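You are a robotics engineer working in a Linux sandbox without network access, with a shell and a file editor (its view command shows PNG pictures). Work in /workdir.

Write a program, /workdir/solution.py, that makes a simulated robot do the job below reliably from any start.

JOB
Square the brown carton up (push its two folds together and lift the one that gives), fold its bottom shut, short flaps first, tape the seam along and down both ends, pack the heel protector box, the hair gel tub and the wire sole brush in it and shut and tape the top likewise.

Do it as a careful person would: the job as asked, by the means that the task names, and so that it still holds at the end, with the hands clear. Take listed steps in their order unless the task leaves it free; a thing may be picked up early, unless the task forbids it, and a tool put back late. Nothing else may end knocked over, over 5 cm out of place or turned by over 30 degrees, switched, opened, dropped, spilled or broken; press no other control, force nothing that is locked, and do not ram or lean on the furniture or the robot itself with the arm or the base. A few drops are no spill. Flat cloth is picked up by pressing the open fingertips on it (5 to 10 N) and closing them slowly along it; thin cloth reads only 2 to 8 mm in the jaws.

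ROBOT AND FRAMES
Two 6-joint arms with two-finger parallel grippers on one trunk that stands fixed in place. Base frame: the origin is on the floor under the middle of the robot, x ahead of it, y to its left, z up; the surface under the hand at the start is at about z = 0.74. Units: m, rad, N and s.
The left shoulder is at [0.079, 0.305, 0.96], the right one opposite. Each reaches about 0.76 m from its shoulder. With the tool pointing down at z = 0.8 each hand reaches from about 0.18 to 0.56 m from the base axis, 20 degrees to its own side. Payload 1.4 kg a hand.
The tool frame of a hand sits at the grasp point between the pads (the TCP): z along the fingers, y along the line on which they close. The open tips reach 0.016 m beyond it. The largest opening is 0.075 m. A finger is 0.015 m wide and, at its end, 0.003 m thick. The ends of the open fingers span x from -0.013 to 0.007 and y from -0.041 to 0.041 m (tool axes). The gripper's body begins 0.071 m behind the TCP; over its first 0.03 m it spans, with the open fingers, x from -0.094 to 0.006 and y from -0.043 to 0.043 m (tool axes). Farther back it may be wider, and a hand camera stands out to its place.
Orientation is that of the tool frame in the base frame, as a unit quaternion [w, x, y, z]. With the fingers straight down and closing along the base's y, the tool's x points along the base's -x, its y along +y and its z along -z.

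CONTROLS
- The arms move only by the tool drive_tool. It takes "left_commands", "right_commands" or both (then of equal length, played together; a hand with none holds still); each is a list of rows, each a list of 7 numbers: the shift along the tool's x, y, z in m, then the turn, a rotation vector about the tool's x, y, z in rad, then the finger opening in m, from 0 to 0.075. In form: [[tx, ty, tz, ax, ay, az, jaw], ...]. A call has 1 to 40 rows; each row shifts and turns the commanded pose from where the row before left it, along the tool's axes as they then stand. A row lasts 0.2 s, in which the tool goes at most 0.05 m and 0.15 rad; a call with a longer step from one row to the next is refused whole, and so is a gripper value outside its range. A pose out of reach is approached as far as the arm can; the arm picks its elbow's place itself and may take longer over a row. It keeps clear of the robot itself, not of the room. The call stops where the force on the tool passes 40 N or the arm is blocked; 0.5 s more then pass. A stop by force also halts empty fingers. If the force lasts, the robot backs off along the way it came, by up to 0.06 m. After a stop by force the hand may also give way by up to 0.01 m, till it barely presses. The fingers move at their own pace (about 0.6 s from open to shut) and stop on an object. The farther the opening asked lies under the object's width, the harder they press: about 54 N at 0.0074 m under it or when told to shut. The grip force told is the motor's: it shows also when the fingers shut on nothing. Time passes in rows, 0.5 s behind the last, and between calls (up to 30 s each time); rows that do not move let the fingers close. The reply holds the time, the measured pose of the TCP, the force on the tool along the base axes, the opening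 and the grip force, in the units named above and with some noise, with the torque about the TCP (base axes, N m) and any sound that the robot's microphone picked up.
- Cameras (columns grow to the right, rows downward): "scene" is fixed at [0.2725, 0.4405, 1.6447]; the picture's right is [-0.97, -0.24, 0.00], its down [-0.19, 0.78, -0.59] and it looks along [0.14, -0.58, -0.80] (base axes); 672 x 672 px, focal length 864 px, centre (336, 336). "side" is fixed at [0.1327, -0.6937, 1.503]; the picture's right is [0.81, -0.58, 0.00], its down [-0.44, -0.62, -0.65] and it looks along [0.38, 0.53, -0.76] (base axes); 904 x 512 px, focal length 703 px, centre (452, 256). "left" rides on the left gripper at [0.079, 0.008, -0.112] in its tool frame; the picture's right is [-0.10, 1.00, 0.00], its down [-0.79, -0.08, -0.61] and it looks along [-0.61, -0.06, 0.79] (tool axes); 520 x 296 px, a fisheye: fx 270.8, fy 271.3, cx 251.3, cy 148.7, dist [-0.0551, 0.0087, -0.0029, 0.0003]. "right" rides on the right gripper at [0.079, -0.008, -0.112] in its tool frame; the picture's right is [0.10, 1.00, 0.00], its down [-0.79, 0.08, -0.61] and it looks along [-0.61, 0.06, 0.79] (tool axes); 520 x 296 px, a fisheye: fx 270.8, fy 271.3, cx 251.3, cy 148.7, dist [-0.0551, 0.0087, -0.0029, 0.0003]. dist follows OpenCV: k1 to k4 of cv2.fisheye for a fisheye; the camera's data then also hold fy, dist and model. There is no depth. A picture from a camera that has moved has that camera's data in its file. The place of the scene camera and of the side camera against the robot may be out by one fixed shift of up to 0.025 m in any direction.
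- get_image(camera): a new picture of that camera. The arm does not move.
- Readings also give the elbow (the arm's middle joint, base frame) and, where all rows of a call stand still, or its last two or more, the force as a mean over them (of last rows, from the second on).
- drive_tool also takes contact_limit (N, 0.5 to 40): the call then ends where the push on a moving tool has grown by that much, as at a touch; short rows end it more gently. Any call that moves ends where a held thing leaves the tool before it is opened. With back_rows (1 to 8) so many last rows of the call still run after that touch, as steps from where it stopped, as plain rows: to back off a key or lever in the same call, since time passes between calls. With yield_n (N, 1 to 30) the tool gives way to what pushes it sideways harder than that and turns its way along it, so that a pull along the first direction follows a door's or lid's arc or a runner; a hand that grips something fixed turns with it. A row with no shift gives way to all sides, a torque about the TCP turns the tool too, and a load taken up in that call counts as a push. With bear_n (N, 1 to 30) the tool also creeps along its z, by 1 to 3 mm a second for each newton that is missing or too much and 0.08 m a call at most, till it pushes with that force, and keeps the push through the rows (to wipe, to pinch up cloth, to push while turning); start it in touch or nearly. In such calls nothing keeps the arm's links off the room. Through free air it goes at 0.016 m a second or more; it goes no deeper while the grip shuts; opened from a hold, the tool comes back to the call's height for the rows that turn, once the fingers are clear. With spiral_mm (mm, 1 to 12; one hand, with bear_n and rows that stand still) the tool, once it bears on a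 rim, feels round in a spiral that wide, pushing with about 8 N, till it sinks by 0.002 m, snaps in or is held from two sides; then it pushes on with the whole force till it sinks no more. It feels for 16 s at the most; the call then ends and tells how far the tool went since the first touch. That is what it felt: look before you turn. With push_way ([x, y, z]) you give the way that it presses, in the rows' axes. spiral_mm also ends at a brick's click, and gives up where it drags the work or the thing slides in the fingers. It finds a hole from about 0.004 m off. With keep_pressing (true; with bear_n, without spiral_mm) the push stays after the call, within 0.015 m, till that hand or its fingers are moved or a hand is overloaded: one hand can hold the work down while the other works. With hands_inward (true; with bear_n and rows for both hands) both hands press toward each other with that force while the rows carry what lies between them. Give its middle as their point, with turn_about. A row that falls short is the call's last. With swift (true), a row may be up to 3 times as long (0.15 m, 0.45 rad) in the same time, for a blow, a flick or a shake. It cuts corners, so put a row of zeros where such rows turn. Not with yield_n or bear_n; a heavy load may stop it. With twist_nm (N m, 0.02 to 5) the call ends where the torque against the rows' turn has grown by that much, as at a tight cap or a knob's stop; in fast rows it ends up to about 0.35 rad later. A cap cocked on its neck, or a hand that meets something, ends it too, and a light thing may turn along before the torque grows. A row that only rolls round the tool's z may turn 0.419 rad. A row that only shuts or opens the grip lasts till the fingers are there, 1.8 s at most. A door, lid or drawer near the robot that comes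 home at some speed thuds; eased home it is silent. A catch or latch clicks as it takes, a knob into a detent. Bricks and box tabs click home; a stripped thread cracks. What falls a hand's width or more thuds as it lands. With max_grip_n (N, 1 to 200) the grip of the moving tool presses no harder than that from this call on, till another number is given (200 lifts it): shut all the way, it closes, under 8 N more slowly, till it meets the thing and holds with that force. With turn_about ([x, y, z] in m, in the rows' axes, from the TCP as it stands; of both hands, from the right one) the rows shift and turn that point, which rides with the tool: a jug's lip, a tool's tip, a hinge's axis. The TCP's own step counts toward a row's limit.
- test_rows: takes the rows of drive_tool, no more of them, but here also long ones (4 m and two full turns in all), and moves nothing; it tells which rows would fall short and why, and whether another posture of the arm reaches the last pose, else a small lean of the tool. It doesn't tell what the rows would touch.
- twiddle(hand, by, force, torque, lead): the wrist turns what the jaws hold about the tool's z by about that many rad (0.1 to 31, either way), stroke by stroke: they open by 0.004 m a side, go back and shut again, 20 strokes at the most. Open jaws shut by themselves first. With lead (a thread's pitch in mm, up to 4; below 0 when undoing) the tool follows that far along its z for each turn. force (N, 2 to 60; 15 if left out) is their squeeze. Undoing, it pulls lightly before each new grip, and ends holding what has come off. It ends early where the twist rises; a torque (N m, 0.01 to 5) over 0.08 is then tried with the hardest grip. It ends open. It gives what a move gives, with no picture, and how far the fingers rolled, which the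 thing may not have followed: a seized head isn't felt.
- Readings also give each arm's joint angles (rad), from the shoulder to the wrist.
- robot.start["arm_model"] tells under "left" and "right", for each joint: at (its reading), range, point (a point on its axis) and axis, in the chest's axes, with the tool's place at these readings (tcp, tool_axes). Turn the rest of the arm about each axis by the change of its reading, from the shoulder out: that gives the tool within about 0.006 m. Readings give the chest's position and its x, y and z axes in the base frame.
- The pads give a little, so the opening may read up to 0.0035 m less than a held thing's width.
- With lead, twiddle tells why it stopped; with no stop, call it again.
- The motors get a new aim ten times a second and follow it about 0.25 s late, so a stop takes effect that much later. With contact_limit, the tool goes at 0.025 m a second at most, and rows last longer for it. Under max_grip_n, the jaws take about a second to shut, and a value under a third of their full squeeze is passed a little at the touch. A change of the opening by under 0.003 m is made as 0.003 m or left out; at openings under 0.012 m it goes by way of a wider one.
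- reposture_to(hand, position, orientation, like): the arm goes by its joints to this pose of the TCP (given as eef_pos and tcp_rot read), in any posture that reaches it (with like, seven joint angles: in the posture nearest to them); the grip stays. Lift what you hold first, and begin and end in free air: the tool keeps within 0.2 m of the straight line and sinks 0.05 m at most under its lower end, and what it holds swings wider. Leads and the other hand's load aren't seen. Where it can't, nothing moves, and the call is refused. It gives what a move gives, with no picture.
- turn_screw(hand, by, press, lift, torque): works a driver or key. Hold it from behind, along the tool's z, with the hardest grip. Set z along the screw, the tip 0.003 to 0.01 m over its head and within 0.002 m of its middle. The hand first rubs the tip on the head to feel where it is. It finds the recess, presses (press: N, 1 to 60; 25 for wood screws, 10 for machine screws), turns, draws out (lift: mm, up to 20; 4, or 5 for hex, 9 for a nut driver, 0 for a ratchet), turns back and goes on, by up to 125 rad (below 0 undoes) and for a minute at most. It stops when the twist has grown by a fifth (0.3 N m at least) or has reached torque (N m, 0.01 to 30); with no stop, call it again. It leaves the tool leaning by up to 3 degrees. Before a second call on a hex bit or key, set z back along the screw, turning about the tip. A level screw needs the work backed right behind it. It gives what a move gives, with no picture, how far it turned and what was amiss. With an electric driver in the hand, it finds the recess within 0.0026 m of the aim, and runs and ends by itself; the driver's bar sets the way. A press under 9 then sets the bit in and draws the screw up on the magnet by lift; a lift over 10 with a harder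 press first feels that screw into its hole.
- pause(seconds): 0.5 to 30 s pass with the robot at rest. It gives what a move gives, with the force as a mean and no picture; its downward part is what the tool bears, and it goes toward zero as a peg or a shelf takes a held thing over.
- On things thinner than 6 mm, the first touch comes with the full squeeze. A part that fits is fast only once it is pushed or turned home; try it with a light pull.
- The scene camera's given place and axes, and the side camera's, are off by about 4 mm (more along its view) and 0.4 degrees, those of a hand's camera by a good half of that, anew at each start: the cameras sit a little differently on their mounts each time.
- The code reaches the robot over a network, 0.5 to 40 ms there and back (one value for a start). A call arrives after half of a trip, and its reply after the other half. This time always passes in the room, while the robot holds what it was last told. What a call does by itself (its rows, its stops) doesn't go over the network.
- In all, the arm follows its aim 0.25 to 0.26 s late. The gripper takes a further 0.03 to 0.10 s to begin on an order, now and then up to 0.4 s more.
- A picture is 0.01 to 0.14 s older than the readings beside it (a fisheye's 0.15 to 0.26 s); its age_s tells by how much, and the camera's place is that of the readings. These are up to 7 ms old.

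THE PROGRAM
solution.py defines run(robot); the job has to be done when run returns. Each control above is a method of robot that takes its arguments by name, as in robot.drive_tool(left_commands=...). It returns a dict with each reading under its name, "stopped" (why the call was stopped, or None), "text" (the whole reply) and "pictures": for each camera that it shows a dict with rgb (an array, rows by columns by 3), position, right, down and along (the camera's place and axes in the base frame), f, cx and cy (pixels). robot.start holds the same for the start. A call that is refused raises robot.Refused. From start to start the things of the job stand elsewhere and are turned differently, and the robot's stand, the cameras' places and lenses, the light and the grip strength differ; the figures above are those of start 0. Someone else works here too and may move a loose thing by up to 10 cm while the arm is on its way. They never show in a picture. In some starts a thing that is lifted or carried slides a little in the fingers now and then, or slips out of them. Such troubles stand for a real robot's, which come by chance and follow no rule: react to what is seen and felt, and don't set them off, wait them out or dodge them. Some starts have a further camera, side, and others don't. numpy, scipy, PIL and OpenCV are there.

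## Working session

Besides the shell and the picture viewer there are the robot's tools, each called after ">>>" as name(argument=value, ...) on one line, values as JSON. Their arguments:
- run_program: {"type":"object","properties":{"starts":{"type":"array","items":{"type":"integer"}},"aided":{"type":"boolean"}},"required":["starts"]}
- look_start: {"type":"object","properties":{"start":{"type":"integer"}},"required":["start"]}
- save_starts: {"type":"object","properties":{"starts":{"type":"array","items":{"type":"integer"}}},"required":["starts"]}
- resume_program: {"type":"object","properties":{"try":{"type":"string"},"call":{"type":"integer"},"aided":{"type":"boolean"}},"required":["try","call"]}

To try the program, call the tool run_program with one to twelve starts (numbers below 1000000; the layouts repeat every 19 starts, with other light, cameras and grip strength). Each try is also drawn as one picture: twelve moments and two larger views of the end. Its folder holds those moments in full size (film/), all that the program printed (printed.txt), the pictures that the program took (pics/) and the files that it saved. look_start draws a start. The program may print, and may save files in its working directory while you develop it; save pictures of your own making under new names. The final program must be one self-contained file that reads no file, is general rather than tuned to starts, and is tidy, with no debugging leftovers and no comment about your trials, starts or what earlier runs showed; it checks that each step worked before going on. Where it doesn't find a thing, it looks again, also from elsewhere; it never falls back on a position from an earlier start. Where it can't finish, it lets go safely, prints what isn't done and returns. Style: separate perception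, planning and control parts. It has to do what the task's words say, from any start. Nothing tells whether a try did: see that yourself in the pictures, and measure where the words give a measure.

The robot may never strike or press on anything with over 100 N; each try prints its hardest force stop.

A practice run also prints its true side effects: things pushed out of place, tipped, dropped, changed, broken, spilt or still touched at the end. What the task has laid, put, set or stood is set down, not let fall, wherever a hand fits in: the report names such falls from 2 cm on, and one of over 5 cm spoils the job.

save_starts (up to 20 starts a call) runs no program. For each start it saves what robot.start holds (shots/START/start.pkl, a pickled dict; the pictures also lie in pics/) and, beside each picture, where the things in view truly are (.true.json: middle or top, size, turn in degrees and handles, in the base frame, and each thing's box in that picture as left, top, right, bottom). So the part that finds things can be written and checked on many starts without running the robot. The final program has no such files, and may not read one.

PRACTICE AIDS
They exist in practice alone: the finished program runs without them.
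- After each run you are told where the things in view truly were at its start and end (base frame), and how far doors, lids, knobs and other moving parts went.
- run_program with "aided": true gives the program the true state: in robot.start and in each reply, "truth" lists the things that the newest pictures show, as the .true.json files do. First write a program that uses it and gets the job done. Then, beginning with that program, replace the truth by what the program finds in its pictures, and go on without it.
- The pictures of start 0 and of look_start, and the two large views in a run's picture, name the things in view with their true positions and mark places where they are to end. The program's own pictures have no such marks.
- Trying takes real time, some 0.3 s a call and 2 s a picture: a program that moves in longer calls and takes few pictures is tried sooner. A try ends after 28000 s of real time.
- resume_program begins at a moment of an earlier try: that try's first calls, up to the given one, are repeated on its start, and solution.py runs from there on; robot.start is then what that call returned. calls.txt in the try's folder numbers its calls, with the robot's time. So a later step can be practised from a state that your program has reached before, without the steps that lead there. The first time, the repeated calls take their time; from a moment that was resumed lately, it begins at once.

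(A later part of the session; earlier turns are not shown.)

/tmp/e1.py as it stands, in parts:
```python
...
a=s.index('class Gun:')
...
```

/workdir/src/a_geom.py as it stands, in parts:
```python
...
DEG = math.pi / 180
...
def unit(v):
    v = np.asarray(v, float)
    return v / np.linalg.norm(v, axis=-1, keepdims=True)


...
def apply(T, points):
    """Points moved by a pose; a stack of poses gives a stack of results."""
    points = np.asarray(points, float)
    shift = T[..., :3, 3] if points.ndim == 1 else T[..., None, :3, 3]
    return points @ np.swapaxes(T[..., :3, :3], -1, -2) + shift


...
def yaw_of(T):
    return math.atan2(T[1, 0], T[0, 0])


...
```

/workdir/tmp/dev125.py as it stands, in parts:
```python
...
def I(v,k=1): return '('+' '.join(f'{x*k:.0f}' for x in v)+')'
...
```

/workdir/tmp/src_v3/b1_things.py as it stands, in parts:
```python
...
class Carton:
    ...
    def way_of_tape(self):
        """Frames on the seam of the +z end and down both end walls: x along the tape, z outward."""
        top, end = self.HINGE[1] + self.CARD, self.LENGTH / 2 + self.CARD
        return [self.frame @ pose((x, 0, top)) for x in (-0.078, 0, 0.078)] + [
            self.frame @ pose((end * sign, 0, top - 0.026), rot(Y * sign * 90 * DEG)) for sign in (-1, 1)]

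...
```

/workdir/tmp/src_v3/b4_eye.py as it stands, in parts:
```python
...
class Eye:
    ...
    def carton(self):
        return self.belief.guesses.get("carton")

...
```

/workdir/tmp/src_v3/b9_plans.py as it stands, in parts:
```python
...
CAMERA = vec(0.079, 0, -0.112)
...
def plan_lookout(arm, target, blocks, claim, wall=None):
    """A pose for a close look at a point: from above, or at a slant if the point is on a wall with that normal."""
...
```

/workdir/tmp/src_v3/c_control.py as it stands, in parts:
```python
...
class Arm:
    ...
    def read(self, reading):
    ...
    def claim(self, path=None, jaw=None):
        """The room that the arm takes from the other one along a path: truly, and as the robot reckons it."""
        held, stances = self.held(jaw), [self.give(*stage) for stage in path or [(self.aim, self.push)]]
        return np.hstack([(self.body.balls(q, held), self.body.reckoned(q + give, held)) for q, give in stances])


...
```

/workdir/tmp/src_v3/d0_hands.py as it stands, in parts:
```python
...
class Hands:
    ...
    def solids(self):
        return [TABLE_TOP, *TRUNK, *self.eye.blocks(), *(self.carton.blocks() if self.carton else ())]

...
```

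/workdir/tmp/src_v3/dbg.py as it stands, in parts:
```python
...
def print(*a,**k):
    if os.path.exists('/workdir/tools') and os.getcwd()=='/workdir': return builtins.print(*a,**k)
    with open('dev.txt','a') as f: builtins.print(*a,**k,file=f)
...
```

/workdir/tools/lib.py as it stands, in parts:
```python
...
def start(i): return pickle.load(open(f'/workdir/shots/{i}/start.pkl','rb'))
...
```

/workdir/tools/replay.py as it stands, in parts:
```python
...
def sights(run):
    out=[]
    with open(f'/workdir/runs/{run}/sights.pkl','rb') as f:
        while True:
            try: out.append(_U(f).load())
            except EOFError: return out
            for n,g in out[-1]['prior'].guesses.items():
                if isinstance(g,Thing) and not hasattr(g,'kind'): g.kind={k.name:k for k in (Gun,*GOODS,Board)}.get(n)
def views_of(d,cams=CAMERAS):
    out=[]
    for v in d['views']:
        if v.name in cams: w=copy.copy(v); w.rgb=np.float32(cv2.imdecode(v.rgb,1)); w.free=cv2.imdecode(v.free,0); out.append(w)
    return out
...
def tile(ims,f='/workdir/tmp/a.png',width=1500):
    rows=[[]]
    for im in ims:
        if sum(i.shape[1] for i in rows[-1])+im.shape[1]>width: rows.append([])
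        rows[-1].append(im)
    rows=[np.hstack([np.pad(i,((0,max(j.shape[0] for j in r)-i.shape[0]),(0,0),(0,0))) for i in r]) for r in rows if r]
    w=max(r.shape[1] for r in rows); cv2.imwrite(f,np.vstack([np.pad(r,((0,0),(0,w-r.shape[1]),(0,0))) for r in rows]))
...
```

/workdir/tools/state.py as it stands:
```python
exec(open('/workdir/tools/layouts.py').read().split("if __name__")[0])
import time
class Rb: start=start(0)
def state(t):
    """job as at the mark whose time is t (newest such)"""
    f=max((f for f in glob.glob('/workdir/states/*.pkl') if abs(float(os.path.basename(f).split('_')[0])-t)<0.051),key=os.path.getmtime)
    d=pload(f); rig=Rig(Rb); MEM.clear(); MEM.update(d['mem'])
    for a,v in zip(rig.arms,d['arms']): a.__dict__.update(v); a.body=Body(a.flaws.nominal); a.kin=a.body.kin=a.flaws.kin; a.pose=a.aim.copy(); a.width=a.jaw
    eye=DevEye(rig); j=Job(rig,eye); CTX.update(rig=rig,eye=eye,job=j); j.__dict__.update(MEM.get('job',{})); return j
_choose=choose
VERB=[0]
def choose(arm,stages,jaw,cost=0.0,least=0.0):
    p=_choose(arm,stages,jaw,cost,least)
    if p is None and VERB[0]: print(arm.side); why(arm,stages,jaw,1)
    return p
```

View /workdir/runs/127_start144/film.png

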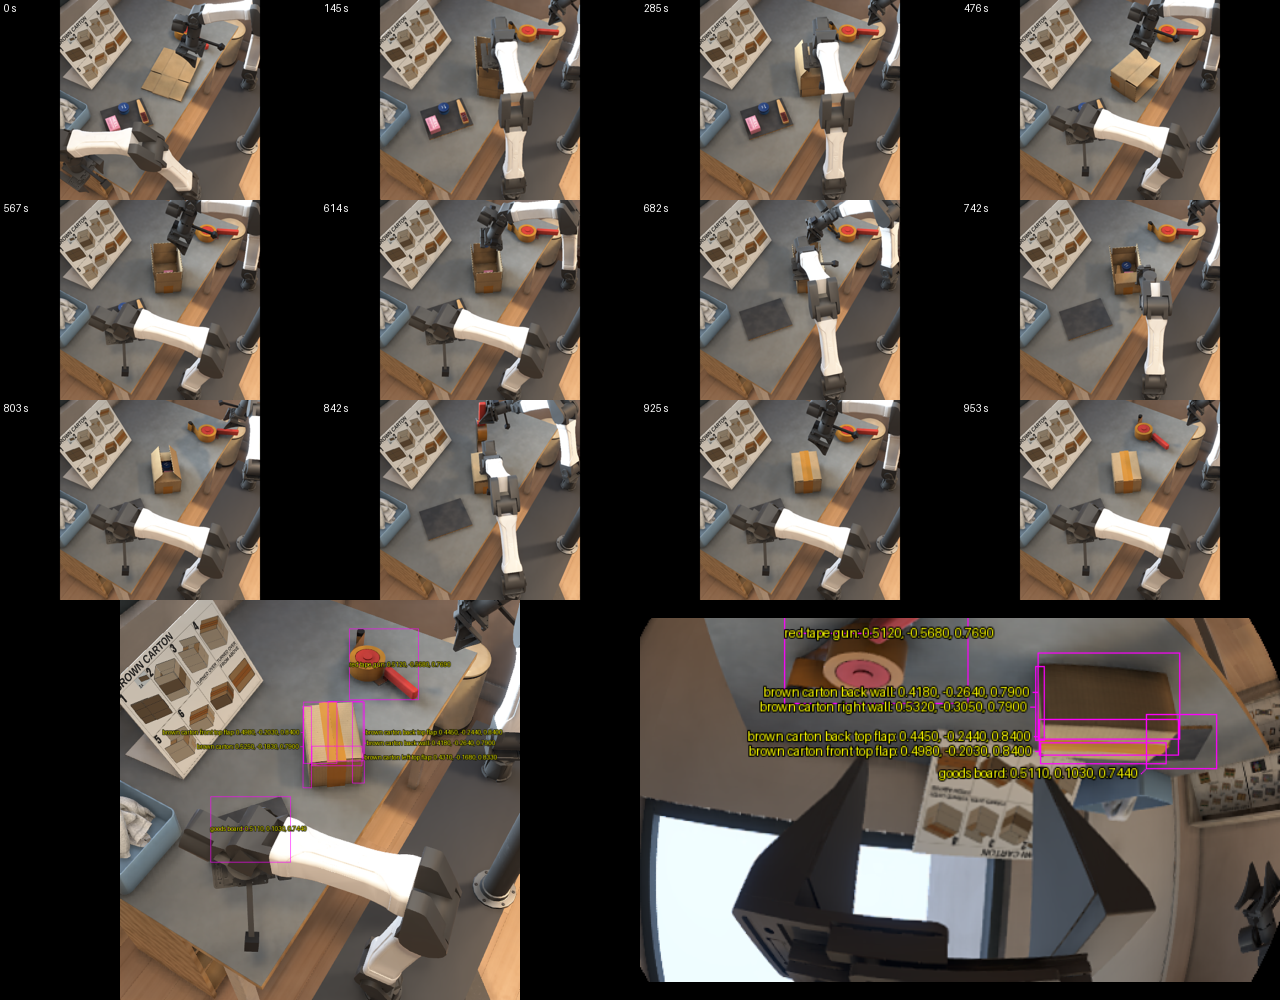

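```bash
cd /workdir && cat > tmp/ends.py <<'E'
import sys,glob,json,os,math,cv2,numpy as np
run=sys.argv[1]; starts=sys.argv[2:]
def proj(c,p):
    d=np.array(p)-c['position']; x,y,z=d@c['right'],d@c['down'],d@c['along']
    if z<0.02: return None
    if c.get('model')=='fisheye':
        r=math.hypot(x,y); t=math.atan2(r,z); k=c['dist']; t*=1+k[0]*t*t+k[1]*t**4+k[2]*t**6+k[3]*t**8
        return c['cx']+c['f']*t*x/r, c['cy']+c['fy']*t*y/r
    return c['cx']+c['f']*x/z, c['cy']+c['f']*y/z
def crop(f,c,p,size,out=200):
    im=cv2.imread(f); u,v=proj(c,p); h=c['f']*size/np.linalg.norm(np.array(p)-c['position'])
    M=np.array([[out/2/h,0,out/2-u*out/2/h],[0,out/2/h,out/2-v*out/2/h]]); im=cv2.warpAffine(im,M,(out,out),flags=cv2.INTER_CUBIC)
    g=min(2.2,125/max(30,im[im.sum(2)>0].mean())); im=np.uint8(np.clip(im*g,0,255))
    if c.get('model')=='fisheye' and c['down'][2]>0: im=im[::-1,::-1].copy()
    cv2.putText(im,os.path.basename(f)[:-4],(2,out-4),0,0.4,(255,255,255),1); return im
rows=[]
for s in starts:
    d=f'runs/{run}_start{s}/pics'; L=sorted((int(os.path.basename(f).split('_')[0]),os.path.basename(f)[:-5].split('_')[1],f[:-5]+'.png',json.load(open(f))) for f in glob.glob(d+'/*.json') if 'true' not in f)
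    N=L[-1][0]; C=np.array([0.474,-0.213,0.79]); u=np.array([math.cos(-0.95),math.sin(-0.95),0]); ims=[]
    sc=[l for l in L if l[1]=='scene']; ims.append(crop(sc[-1][2],sc[-1][3],C+(0,0,.02),0.14))
    for cam,sg in (('right',1),('left',-1)):
        P=C+sg*u*0.09; best=None
        for n,k,f,c in L:
            if n<N-62 or k in('scene',): continue
            q=proj(c,P); w=np.array(c['position'])-P; 
            if q is None or not(20<q[0]<2*c['cx']-20 and 15<q[1]<2*c['cy']-15): continue
            sco=sg*(w@u)/np.linalg.norm(w)*c['f']/np.linalg.norm(w)*(1+0.002*(n-N))
            if best is None or sco>best[0]: best=(sco,f,c)
        ims.append(crop(best[1],best[2],P,0.11) if best and best[0]>0 else np.zeros((200,200,3),np.uint8))
    cv2.putText(ims[0],s,(2,16),0,0.6,(0,255,255),2); rows.append(np.hstack(ims))
if len(rows)%2: rows.append(0*rows[0])
cv2.imwrite('tmp/a.png',np.vstack([np.hstack(rows[i:i+2]) for i in range(0,len(rows),2)]))
E
python3 tmp/ends.py 127 $(seq 141 152)
```

```text
(no output)
```

View /workdir/tmp/a.png

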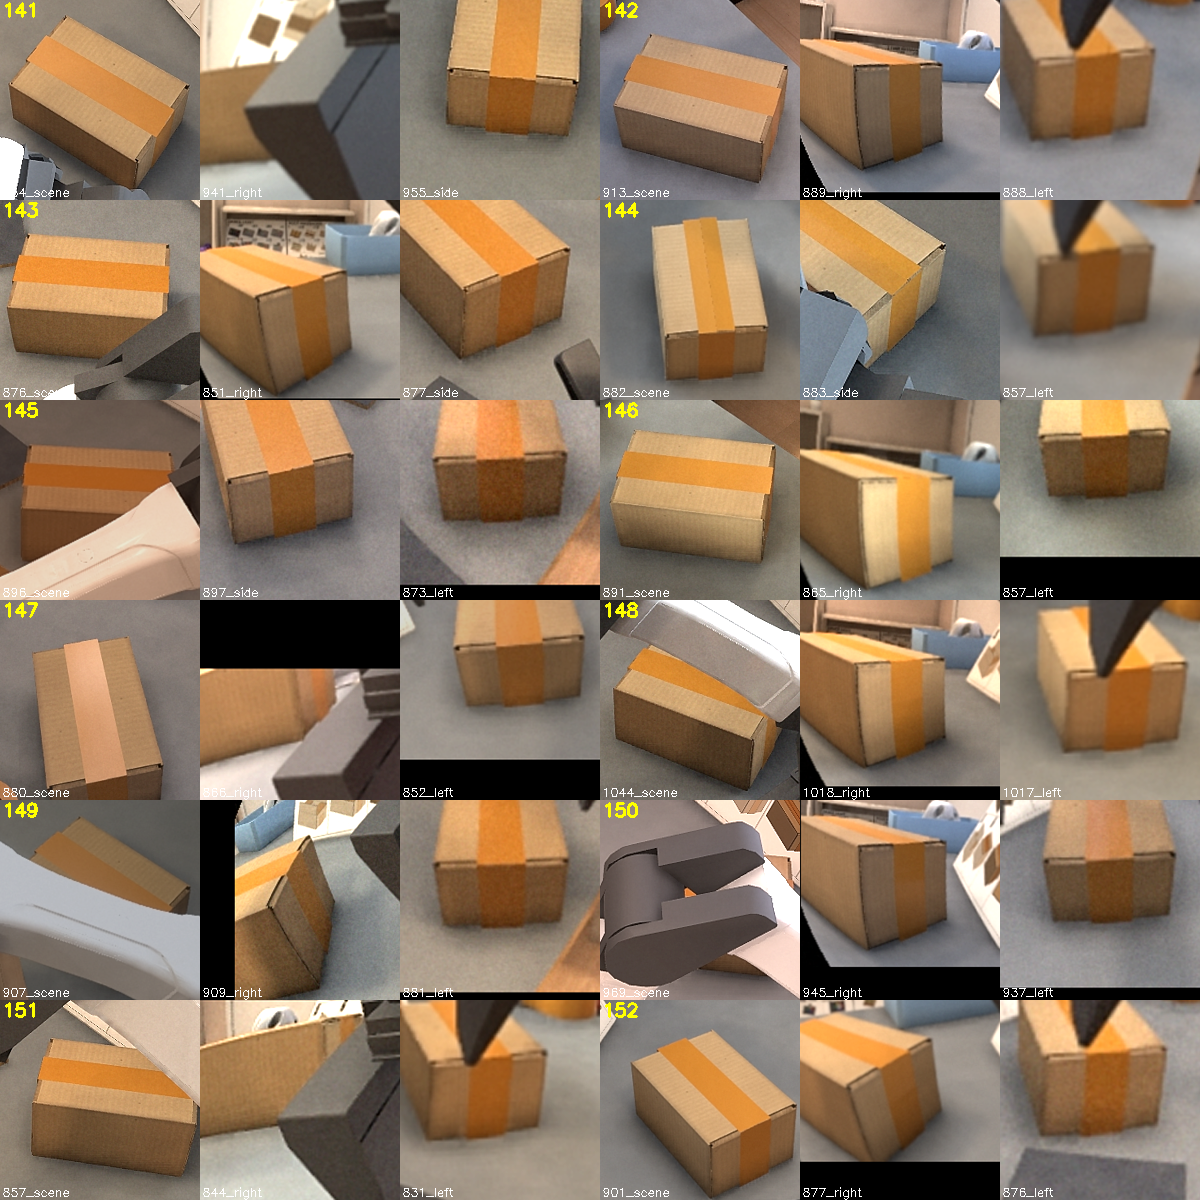

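```bash
cd /workdir && python3 - <<'E'
import sys
src=open('tmp/ends.py').read().split('rows=[]')[0]
sys.argv=['x','127']; exec(src)
def load(s):
    d=f'runs/{run}_start{s}/pics'
    return sorted((int(os.path.basename(f).split('_')[0]),os.path.basename(f)[:-5].split('_')[1],f[:-5]+'.png',json.load(open(f))) for f in glob.glob(d+'/*.json') if 'true' not in f)
def inview(c,P):
    q=proj(c,P); return q is not None and 20<q[0]<2*c['cx']-20 and 15<q[1]<2*c['cy']-15
rows=[]; u=np.array([math.cos(-0.95),math.sin(-0.95),0])
for s in range(141,153):
    L=load(s); N=L[-1][0]; ims=[]
    # the looks at the taped bottom: hand cameras facing each end wall, first half
    C=np.array([0.455,-0.213,0.87])
    for sg in (1,-1):
        P=C+sg*u*0.09; best=None
        for n,k,f,c in L:
            if not 0.36*N<n<0.54*N or not inview(c,P): continue
            w=np.array(c['position'])-P; face=sg*(w@u)/np.linalg.norm(w)
            if face<0.3: continue
            im=crop(f,c,P,0.09); h=cv2.cvtColor(im,cv2.COLOR_BGR2HSV).astype(int)
            card=(h[...,0]>7)&(h[...,0]<24)&(h[...,1]>60)
            if card.mean()<0.25: continue
            med=np.percentile(h[...,1][card],35); sco=(card&(h[...,1]>med+35))[30:130,55:145].mean()
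            if best is None or sco>best[0]: best=(sco,f,c)
        ims.append(crop(best[1],best[2],P,0.12) if best else np.zeros((200,200,3),np.uint8))
    P=np.array([0.465,-0.213,0.77]); best=None
    for n,k,f,c in L:
        if not 0.66*N<n<0.88*N or not inview(c,P): continue
        im=crop(f,c,P,0.11); h=cv2.cvtColor(im,cv2.COLOR_BGR2HSV).astype(int)
        pink=((h[...,0]>155)|(h[...,0]<2))&(h[...,1]>70)&(h[...,2]>50); blue=(h[...,0]>100)&(h[...,0]<125)&(h[...,1]>130)
        sco=min(pink.sum(),blue.sum())**0.3*(n/N)**6
        if best is None or sco>best[0]: best=(sco,f,c)
    ims.append(crop(best[1],best[2],P,0.12))
    cv2.putText(ims[0],str(s),(2,16),0,0.6,(0,255,255),2); rows.append(np.hstack(ims))
cv2.imwrite('tmp/a.png',np.vstack([np.hstack(rows[i:i+2]) for i in range(0,len(rows),2)]))
L=load(151); N=L[-1][0]; P=np.array([0.487,-0.233,0.79])+u*0.09
ims=[crop(f,c,P,0.13) for n,k,f,c in L if n>N-60 and inview(c,P) and (np.array(c['position'])-P)@u>0][:12]
ims+=[np.zeros((200,200,3),np.uint8)]*(-len(ims)%6)
cv2.imwrite('tmp/b.png',np.vstack([np.hstack(ims[i:i+6]) for i in range(0,len(ims),6)]))
E
```

```text
(no output)
```

View /workdir/tmp/a.png

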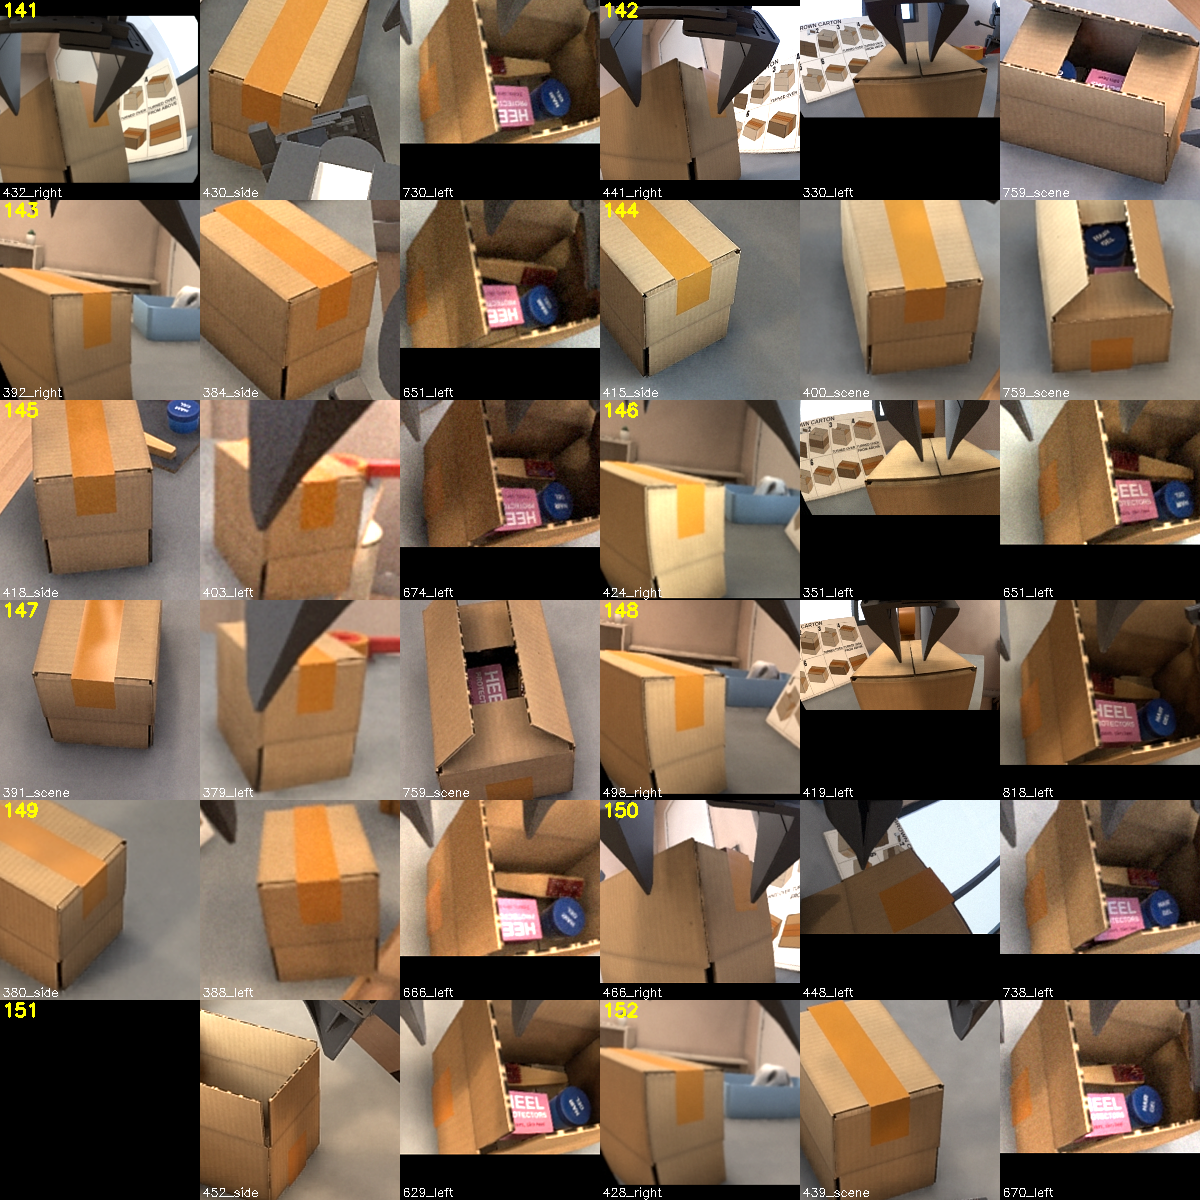

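View /workdir/tmp/b.png

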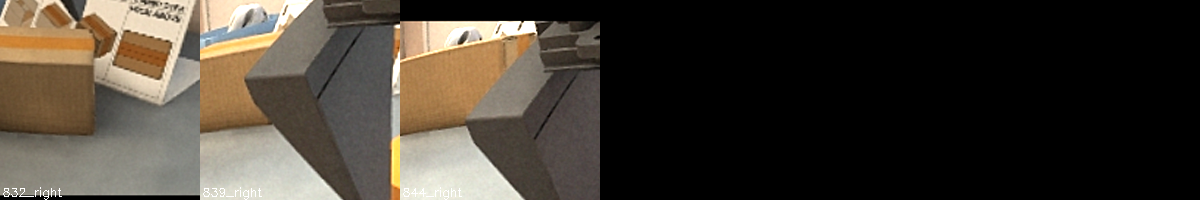

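```bash
cd /workdir && python3 - <<'E'
import sys
src=open('tmp/ends.py').read().split('rows=[]')[0]
sys.argv=['x','127']; exec(src)
d='runs/127_start151/pics'
L=sorted((int(os.path.basename(f).split('_')[0]),os.path.basename(f)[:-5].split('_')[1],f[:-5]+'.png',json.load(open(f))) for f in glob.glob(d+'/*.json') if 'true' not in f)
N=L[-1][0]; u=np.array([math.cos(-0.925),math.sin(-0.925),0]); P=np.array([0.487,-0.233,0.79])+u*0.09
print([(n,k,round(float(((np.array(c['position'])-P)@u)/np.linalg.norm(np.array(c['position'])-P)),2)) for n,k,f,c in L if n>N-50])
ims=[]
for n,k,f,c in L:
    if n>N-50 and k=='right':
        im=cv2.imread(f)[::-1,::-1].copy(); cv2.putText(im,str(n),(5,20),0,0.7,(0,255,255),2); ims.append(im)
ims=ims[-9:]; ims+=[0*ims[0]]*(-len(ims)%3)
cv2.imwrite('tmp/b.png',np.vstack([np.hstack(ims[i:i+3]) for i in range(0,len(ims),3)]))
E
grep -n "    def tint" -A32 src/b4_eye.py | cut -c1-190
```

```text
[(818, 'scene', -0.1), (819, 'side', -0.51), (820, 'right', 0.5), (823, 'scene', -0.1), (824, 'side', -0.51), (825, 'left', -0.9), (826, 'right', -0.45), (829, 'scene', -0.1), (830, 'side', -0.51), (831, 'left', -0.9), (832, 'right', 0.01), (837, 'scene', -0.1), (838, 'side', -0.51), (839, 'right', 0.32), (842, 'scene', -0.1), (843, 'side', -0.51), (844, 'right', 0.35), (857, 'scene', -0.1), (858, 'side', -0.51), (859, 'right', -0.05)]
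118:    def tint(self, frame):
119-        """How much redder the carton is at a frame's origin than to either side of it; None if no picture shows that.
120-
121-        Red less green is taken: as a share of the card's brightness, which white glare on the tape does not alter, and as a
122-        share of each spot's own, which shade does not.
123-        """
124-        points = apply(frame, np.array([(x, y, 0) for y in (-0.052, 0.052, -0.006, 0.006) for x in (-0.008, 0, 0.008)]))
125-        scenery, tints = Scenery([block for thing in self.belief.things().values() for block in thing.blocks()]), []
126-        for view in self.fit.views:
127-            sight = points - view.place
128-            shown = view.shows(points) & (scenery.cast(view.place, unit(sight))[0] > np.linalg.norm(sight, axis=1) - 0.006)
129-            shown = shown.reshape(4, 3).all(1)
130-            if shown[:2].any() and shown[2:].all() and unit(sight[-1]) @ frame[:3, 2] < -0.25:
131-                red, green, _ = view.colours(view.project(points.reshape(4, 3, 3))).mean(1).T
132-                beside = np.flatnonzero(shown[:2])
133-                tints += [((red - green)[2:] / (bright + 8)).min() - ((red - green) / (own + 8))[beside].max()
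134-                          for bright, own in ((red[beside].max(),) * 2, (red[2:], red))]
135-        return max(tints, default=None)
136-
137-    def look(self, hands=SIDES, sought=(), held=None):
138-        """Take pictures, follow up all that they show and search them for the things sought."""
139-        self.rig.rest()
140-        self.digest([self._view(name, held is None) for name in (*self.fixed, *hands)], sought, held)
141-        for arm in self.rig.arms:
142-            arm.calibrate(self.belief.guesses[arm.side])
143-
144-    def _view(self, name, cargo_hides):
145-        own = next((arm for arm in self.rig.arms if arm.side == name), None)
146-        view = View(self.rig.robot.get_image(camera=name)["pictures"][name], name, own and own.stance)
147-        for arm in self.rig.arms:
148-            balls = arm.body.balls(arm.q, arm.body.hand(arm.width))[:9 if arm is own else None] + (0, 0, 0, 0.008)
149-            view.balls = np.vstack([view.balls, balls, placed(arm.pose, arm.cargo if cargo_hides else [])])
150-        if own:
```

View /workdir/tmp/b.png

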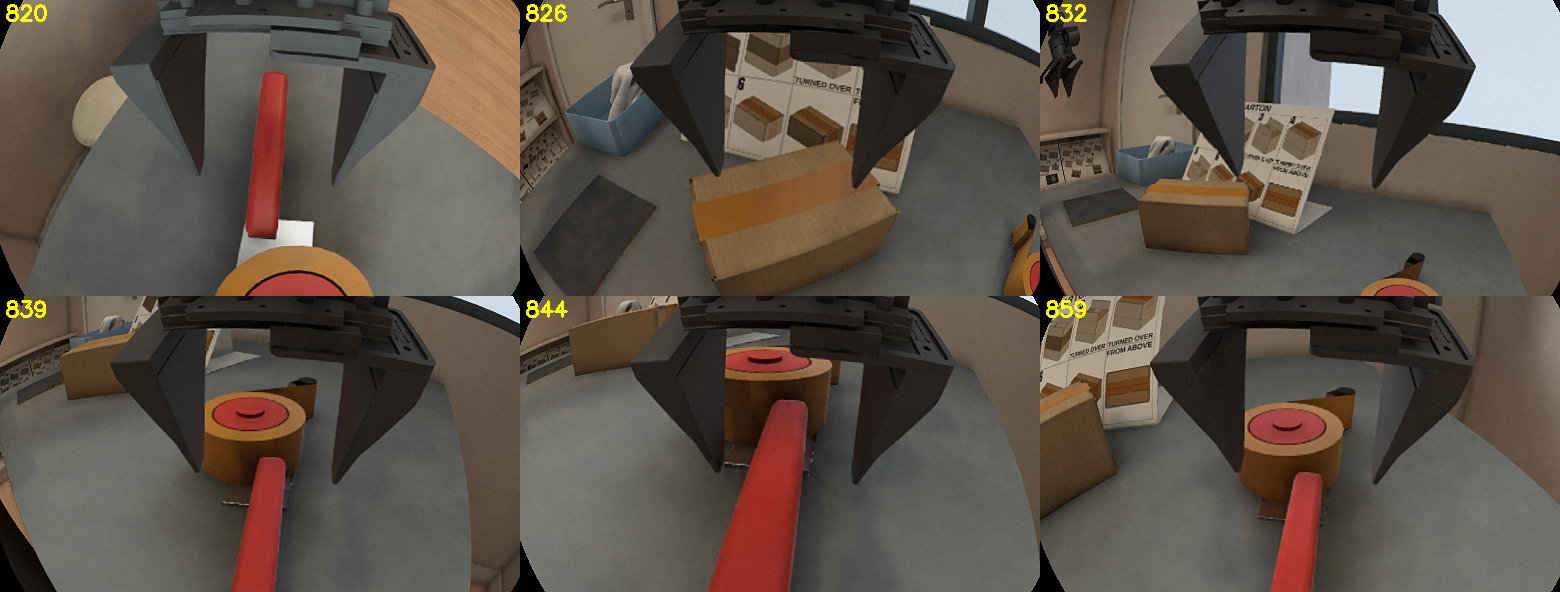

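View /workdir/runs/127_start151/film.png

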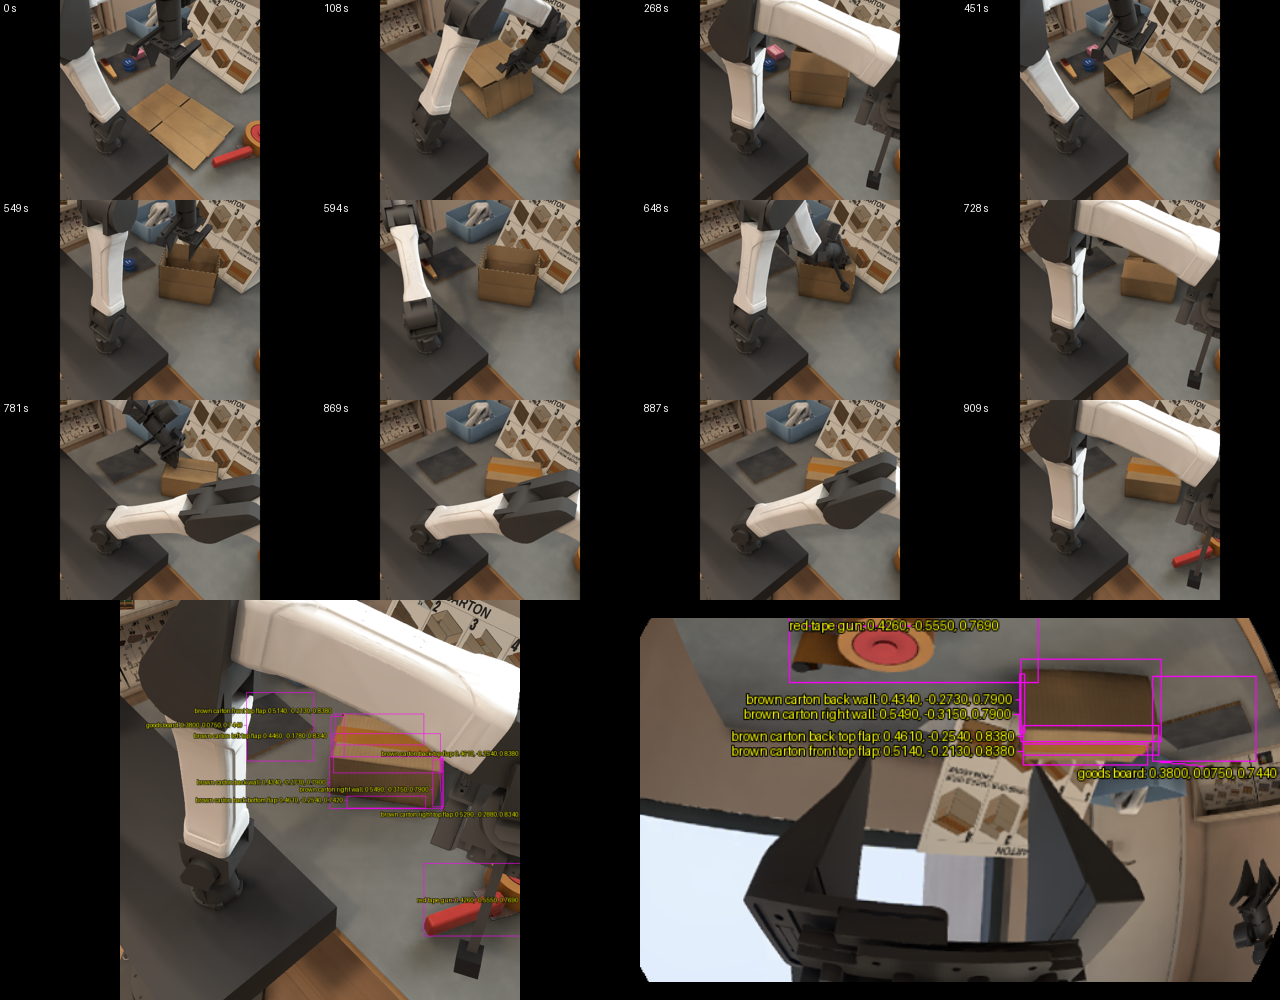

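```bash
cd /workdir && grep -n "    def view" -A18 src/d0_hands.py | cut -c1-200; grep -n "^def plan_view\|^def plan_look" -A28 src/b9_plans.py | cut -c1-200; for s in $(seq 129 140); do echo $s $(grep -h "tints" runs/125_start$s/dev.txt | sed 's/<[^>]*>//g' | tr '\n' ' '); done | cut -c1-200
```

```text
50:    def view(self, arm, target, sought=(), wall=None):
51-        """Look at a point with that hand's camera from close by, once the other hand is out of the way."""
52-        other = self.rig.other(arm)
53-        self.park(other)
54-        path = plan_lookout(arm, target, self.solids(), other.claim(), wall)
55-        self.rig.travel(arm, path[0][0] if path else PARKS[arm.side], self.solids(), OPEN)
56-        self.eye.look(sought=sought)
57-
58-    def search(self, name, arm=None):
59-        """Look for a thing where it should be, and then from elsewhere. Returns whether it is clearly seen."""
60-        eye, spots = self.eye, [vec(*spot, TABLE) for spot in LOOKOUTS]
61-        first = eye.whereabouts(name)
62-        if first is not None:
63-            spots = [first] + sorted(spots, key=lambda spot: math.dist(spot, first))
64-        for spot in spots:
65-            self.view(arm or (self.left if spot[1] > -0.05 else self.right), spot, [name])
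66-            if eye.seen(name) and eye.sure(name):
67-                return True
68-            if eye.lost(name) and name != "carton":
100:def plan_lookout(arm, target, blocks, claim, wall=None):
101-    """A pose for a close look at a point: from above, or at a slant if the point is on a wall with that normal."""
102-    ahead = math.atan2(*(target - arm.kin.base)[1::-1])
103-    heading, best = (ahead, 22 * DEG) if wall is None else (math.atan2(-wall[1], -wall[0]), 50 * DEG)
104-    aside, slant, distance = (a.ravel() for a in np.meshgrid(np.arange(-45, 46, 15) * DEG, best + np.arange(-12, 29, 8) * DEG, (0.33, 0.37, 0.42, 0.47)))
105-    askance = np.clip(wrap(ahead - heading), -40 * DEG, 40 * DEG)
106-    poses = np.array([facing(target, *choice, askance) for choice in zip(heading + aside, slant, distance)])
107-    cost = 0.6 * np.abs(aside) + np.abs(slant - best) + 3 * np.abs(distance - 0.33 - (target[2] - TABLE))
108-    cost += 5 * np.maximum(poses[:, 0, 3] - 0.52, 0)
109-    return choose(arm, [Stage(poses, around(blocks, claim=claim))], OPEN, cost, 0.025)
110-
111-
112-# =============================================================================
113-# Planning: squaring the carton and moving it
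114-# =============================================================================
115-
116-SQUEEZES = np.array([(2, 8), (3, 16), (5, 20), (9, 20), (14, 20), (20, 18), (28, 16), (38, 14), (50, 11), (65, 9), (80, 8),
117-                     (92, 6), (102, 3)]) * (DEG, 1)  # opening of the sleeve, and the push between its folds
118-SQUARING_PLACE = vec(0.435, -0.195, -99 * DEG)  # x, y and yaw
119-OVERBEND = np.array([105, 115, 125, 135, 141]) * DEG
120-
121-
122-def amiss(frame, goal):
123-    """How far a frame is from a goal, turn included."""
124-    far, turn = gap(frame, goal)
125-    return far + 0.2 * turn
126-
127-
128-def slides_toward(sheet, goal):
129 tints [0.18, 0.16, 0.17, 0.19, None] tints [0.18, 0.16, 0.17, 0.16, None]
130
131 tints [0.17, 0.16, 0.16, 0.11, 0.17] tints [0.16, 0.15, 0.17, 0.12, 0.14]
132 tints [0.17, 0.16, 0.18, 0.11, None] tints [0.17, 0.15, 0.15, 0.15, None]
133 tints [0.18, 0.16, 0.16, 0.16, None] tints [0.16, 0.17, 0.18, 0.14, 0.15]
134 tints [0.18, 0.17, 0.15, 0.12, 0.16] tints [0.2, 0.18, 0.16, 0.13, 0.14]
135 tints [0.16, 0.15, 0.15, 0.12, 0.15] tints [0.17, 0.16, 0.16, 0.17, 0.15]
136 tints [0.18, 0.18, 0.17, 0.16, None] tints [0.16, 0.16, 0.15, 0.13, 0.13]
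137 tints [0.19, 0.16, 0.16, 0.16, 0.17] tints [0.18, 0.15, 0.17, 0.14, 0.15]
138 tints [0.16, 0.15, 0.16, 0.14, None] tints [0.18, 0.15, 0.16, 0.17, 0.17]
139 tints [0.18, 0.17, 0.18, 0.15, None] tints [0.18, 0.16, 0.17, 0.16, 0.14]
140 tints [0.17, 0.16, 0.16, 0.12, 0.13] tints [0.17, 0.14, 0.16, 0.11, 0.1]
```

```bash
cd /workdir && grep -n "^def facing" -A12 src/b9_plans.py | cut -c1-200; grep -n "def way_of_tape" -A10 src/b1_things.py | cut -c1-200; grep -n "def solids" -A5 src/d0_hands.py | cut -c1-200; cp solution.py tmp/keep_final.py; tools/mk.sh exp/all.py; cat > tmp/leg.py <<'E'
exec(open('/workdir/tools/replay.py').read().split("if __name__")[0])
import re
ims=[]
for s in (129,132,133,136,138,139,131,134):
    txt=open(f'/workdir/runs/125_start{s}/dev.txt').read()
    for m in re.finditer(r'tints (\[.*?\])\n(?:<t([\d.]+) c\d+> )?',txt):
        t=float(m.group(2) or re.findall(r'<t([\d.]+)',txt[:m.start()])[-1])
        print(s,t,m.group(1))
    L=sights(f'125_start{s}')
    ts=[float(a) for a in re.findall(r'<t([\d.]+) c\d+>[^<]*?tints',txt)]
    break
print(txt[:3000]); print(L[0].keys())
E
python3 tmp/leg.py | cut -c1-150 | tail -50
```

```text
86:def facing(target, heading, slant, distance, askance):
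87-    """The tool pose from which the hand's camera sees a point, clear of the fingers, at a slant from straight down."""
88-    turn = hand(heading + askance, slant - 21 * DEG)
89-    sight = hand(heading, slant)[:, 2]
90-    return pose(target - sight * distance - turn @ CAMERA, turn)
91-
92-
93-def plan_withdrawal(arm, space):
94-    """A short path that draws the hand back along its fingers, or as nearly so as reach and room allow."""
95-    back = -arm.pose[:3, 2]
96-    ways = unit(back + vec(0 * Z, Z / 2, Z, 3 * Z, Z + X, Z - X, Z + Y, Z - Y, 0.9 * Z - back))
97-    return choose(arm, [Stage(shifted(arm.pose, ways * far), space) for far in (0.03, 0.06)], arm.jaw, 1 - ways @ back, -1)
98-
88:    def way_of_tape(self):
89-        """Frames on the seam of the +z end and down both end walls: x along the tape, z outward."""
90-        top, end = self.HINGE[1] + self.CARD, self.LENGTH / 2 + self.CARD
91-        return [self.frame @ pose((x, 0, top)) for x in (-0.078, 0, 0.078)] + [
92-            self.frame @ pose((end * sign, 0, top - 0.026), rot(Y * sign * 90 * DEG)) for sign in (-1, 1)]
93-
94-    @classmethod
95-    def lying(cls, x, y, yaw, skew=0.0):
96-        """The carton on its near wall, whose middle is at x and y, with the +z end to the right of its x."""
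97-        turn = rot(Z * yaw) @ rot(X * math.pi / 2)
98-        middle = vec(math.sin(skew), math.cos(skew), 0) * cls.WIDTH / 2 + Y * cls.CARD
35:    def solids(self):
36-        return [TABLE_TOP, *TRUNK, *self.eye.blocks(), *(self.carton.blocks() if self.carton else ())]
37-
38-    def waiting(self, arm):
39-        """The claim of the other arm while it waits."""
40-        other = self.rig.other(arm)
[tipped] ?
<t498.6 c436> place (470 -220 -55)
carry left c(470 -220 792) yaw-55 z(0 0 100) sk-0 +(-0 -0 0 3) -(90 90 90 90) (0.4, 0.0272, 0.0272)
[carried] ?
<t529.7 c460> Done: turning the carton over
took heel protector box 0.0519
relayed heel protector box (411 21 740)
<t557.2 c487> took heel protector box 0.0489
held ('(-1 -0 0)', '(-0 0 0)')
release (-25 -10 -21) (-7 -1 -5)
   good ?
<t606.0 c532> Done: packing the heel protector box
took hair gel tub 0.0532
relayed hair gel tub (394 15 740)
<t632.2 c560> took hair gel tub 0.0532
held ('(3 2 1)', '(1 -3 -0)')
release (62 -16 -21) (-0 0 -1)
   good ?
<t675.6 c604> Done: packing the hair gel tub
took wire sole brush 0.0294
relayed wire sole brush (390 37 740)
<t705.1 c631> took wire sole brush 0.0295
held ('(1 1 1)', '(3 0 -0)')
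release (33 40 -3) (-1 -3 -3)
   good ?
<t750.0 c676> Done: packing the wire sole brush
[both] ?
[sheared] ?
[square] ?
[turned 0.0027] ?
[braced] ?
[pinched 0.0241] ?
[creased] ?
<t810.6 c731> [trapped] ?
<t852.2 c768> [rolled] ?
<t875.5 c788> took gun 0.0218
[clamp] ?
held ('(-1 3 -2)', '(-0 0 -1)')
felt (-2 2 0)
felt (-0 -0 6)
  <rip, rip>felt (-0 -0 1)
felt (-1 1 0)
  <snap, rip>felt (-0 0 0)
  <snap>[taped] ?
<t1001.5 c892> tints [0.18, 0.16, 0.17, 0.16, None]
<t1013.9 c905> Done: shutting and taping the top
took gun 0.0218
<t1036.7 c932> Done: putting the tape gun back

dict_keys(['t', 'step', 'prior', 'last_seen', 'kinds', 'proofs', 'sought', 'held', 'truth', 'views', 'tools'])
```

```bash
cd /workdir && cat > tmp/leg.py <<'E'
exec(open('/workdir/tools/replay.py').read().split("if __name__")[0])
import re
ims=[]; cases=[]
for s in (129,132,133,136,138,139,131,134):
    txt=open(f'/workdir/runs/125_start{s}/dev.txt').read()
    L=sights(f'125_start{s}')
    for m in re.finditer(r'<t([\d.]+) c\d+> tints (\[.*?\])\n<t([\d.]+)',txt):
        t0,t1=float(m.group(1)),float(m.group(3))
        j=state(t0); fr=j.carton.way_of_tape()[-1]
        p=plan_lookout(j.right,fr[:3,3],j.solids(),j.left.claim(),fr[:3,2])
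        cam=p and apply(p[0][0],CAMERA)
        print(s,t0,m.group(2)[-6:],I(fr[:3,3],1000),I(yaw_of(j.carton.frame)/DEG), p and (I(cam,1000),round(float(unit(cam-fr[:3,3])@fr[:3,2]),2)))
        cases.append(t0)
        if 'None' in m.group(2):
            d=[d for d in L if t0<=d['t']<=t1+0.1][-1]; v=views_of(d,['right'])
            if v: ims.append(np.uint8(np.clip(v[0].rgb[::-1,::-1,::-1],0,255))[:,10:510])
tile(ims); print(cases)
E
python3 tmp/leg.py | cut -c1-200 | tail -30
```

```text
Traceback (most recent call last):
  File "/workdir/tmp/leg.py", line 12, in <module>
    print(s,t0,m.group(2)[-6:],I(fr[:3,3],1000),I(yaw_of(j.carton.frame)/DEG), p and (I(cam,1000),round(float(unit(cam-fr[:3,3])@fr[:3,2]),2)))
                                                ~^^^^^^^^^^^^^^^^^^^^^^^^^^^^
  File "/workdir/src/dbg.py", line 79, in I
    def I(v,k=1): return '('+' '.join(f'{x*k:.0f}' for x in v)+')'
                                                            ^
TypeError: 'float' object is not iterable
```

View /workdir/tmp/a.png

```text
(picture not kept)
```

```bash
cd /workdir && sed -i 's|I(yaw_of(j.carton.frame)/DEG)|round(yaw_of(j.carton.frame)/DEG)|; s|^tile(ims); ||' tmp/leg.py && python3 tmp/leg.py | cut -c1-200 | tail -30
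```

```text
129 432.0  None] (497 -292 879) -49 None
129 1001.5  None] (539 -293 813) -52 None
132 441.6  None] (501 -294 879) -53 None
132 961.9  None] (531 -292 814) -54 None
133 414.8  None] (494 -285 878) -49 ('(471 -607 947)', 0.69)
133 909.4  0.15] (534 -307 813) -55 ('(477 -625 882)', 0.69)
136 411.0  None] (507 -289 877) -49 None
136 917.5  0.13] (538 -306 813) -54 ('(489 -625 881)', 0.69)
138 485.9  None] (529 -313 879) -48 None
138 1011.5  0.17] (536 -300 815) -53 ('(490 -620 883)', 0.69)
139 439.5  None] (509 -303 879) -48 None
139 1036.3  0.14] (537 -297 812) -56 ('(478 -614 880)', 0.69)
131 496.0  0.17] (499 -285 878) -50 None
131 1070.4  0.14] (526 -301 815) -57 ('(464 -605 927)', 0.66)
134 413.6  0.16] (494 -296 878) -52 None
134 1025.4  0.14] (534 -299 814) -54 None
[432.0, 1001.5, 441.6, 961.9, 414.8, 909.4, 411.0, 917.5, 485.9, 1011.5, 439.5, 1036.3, 496.0, 1070.4, 413.6, 1025.4]
```

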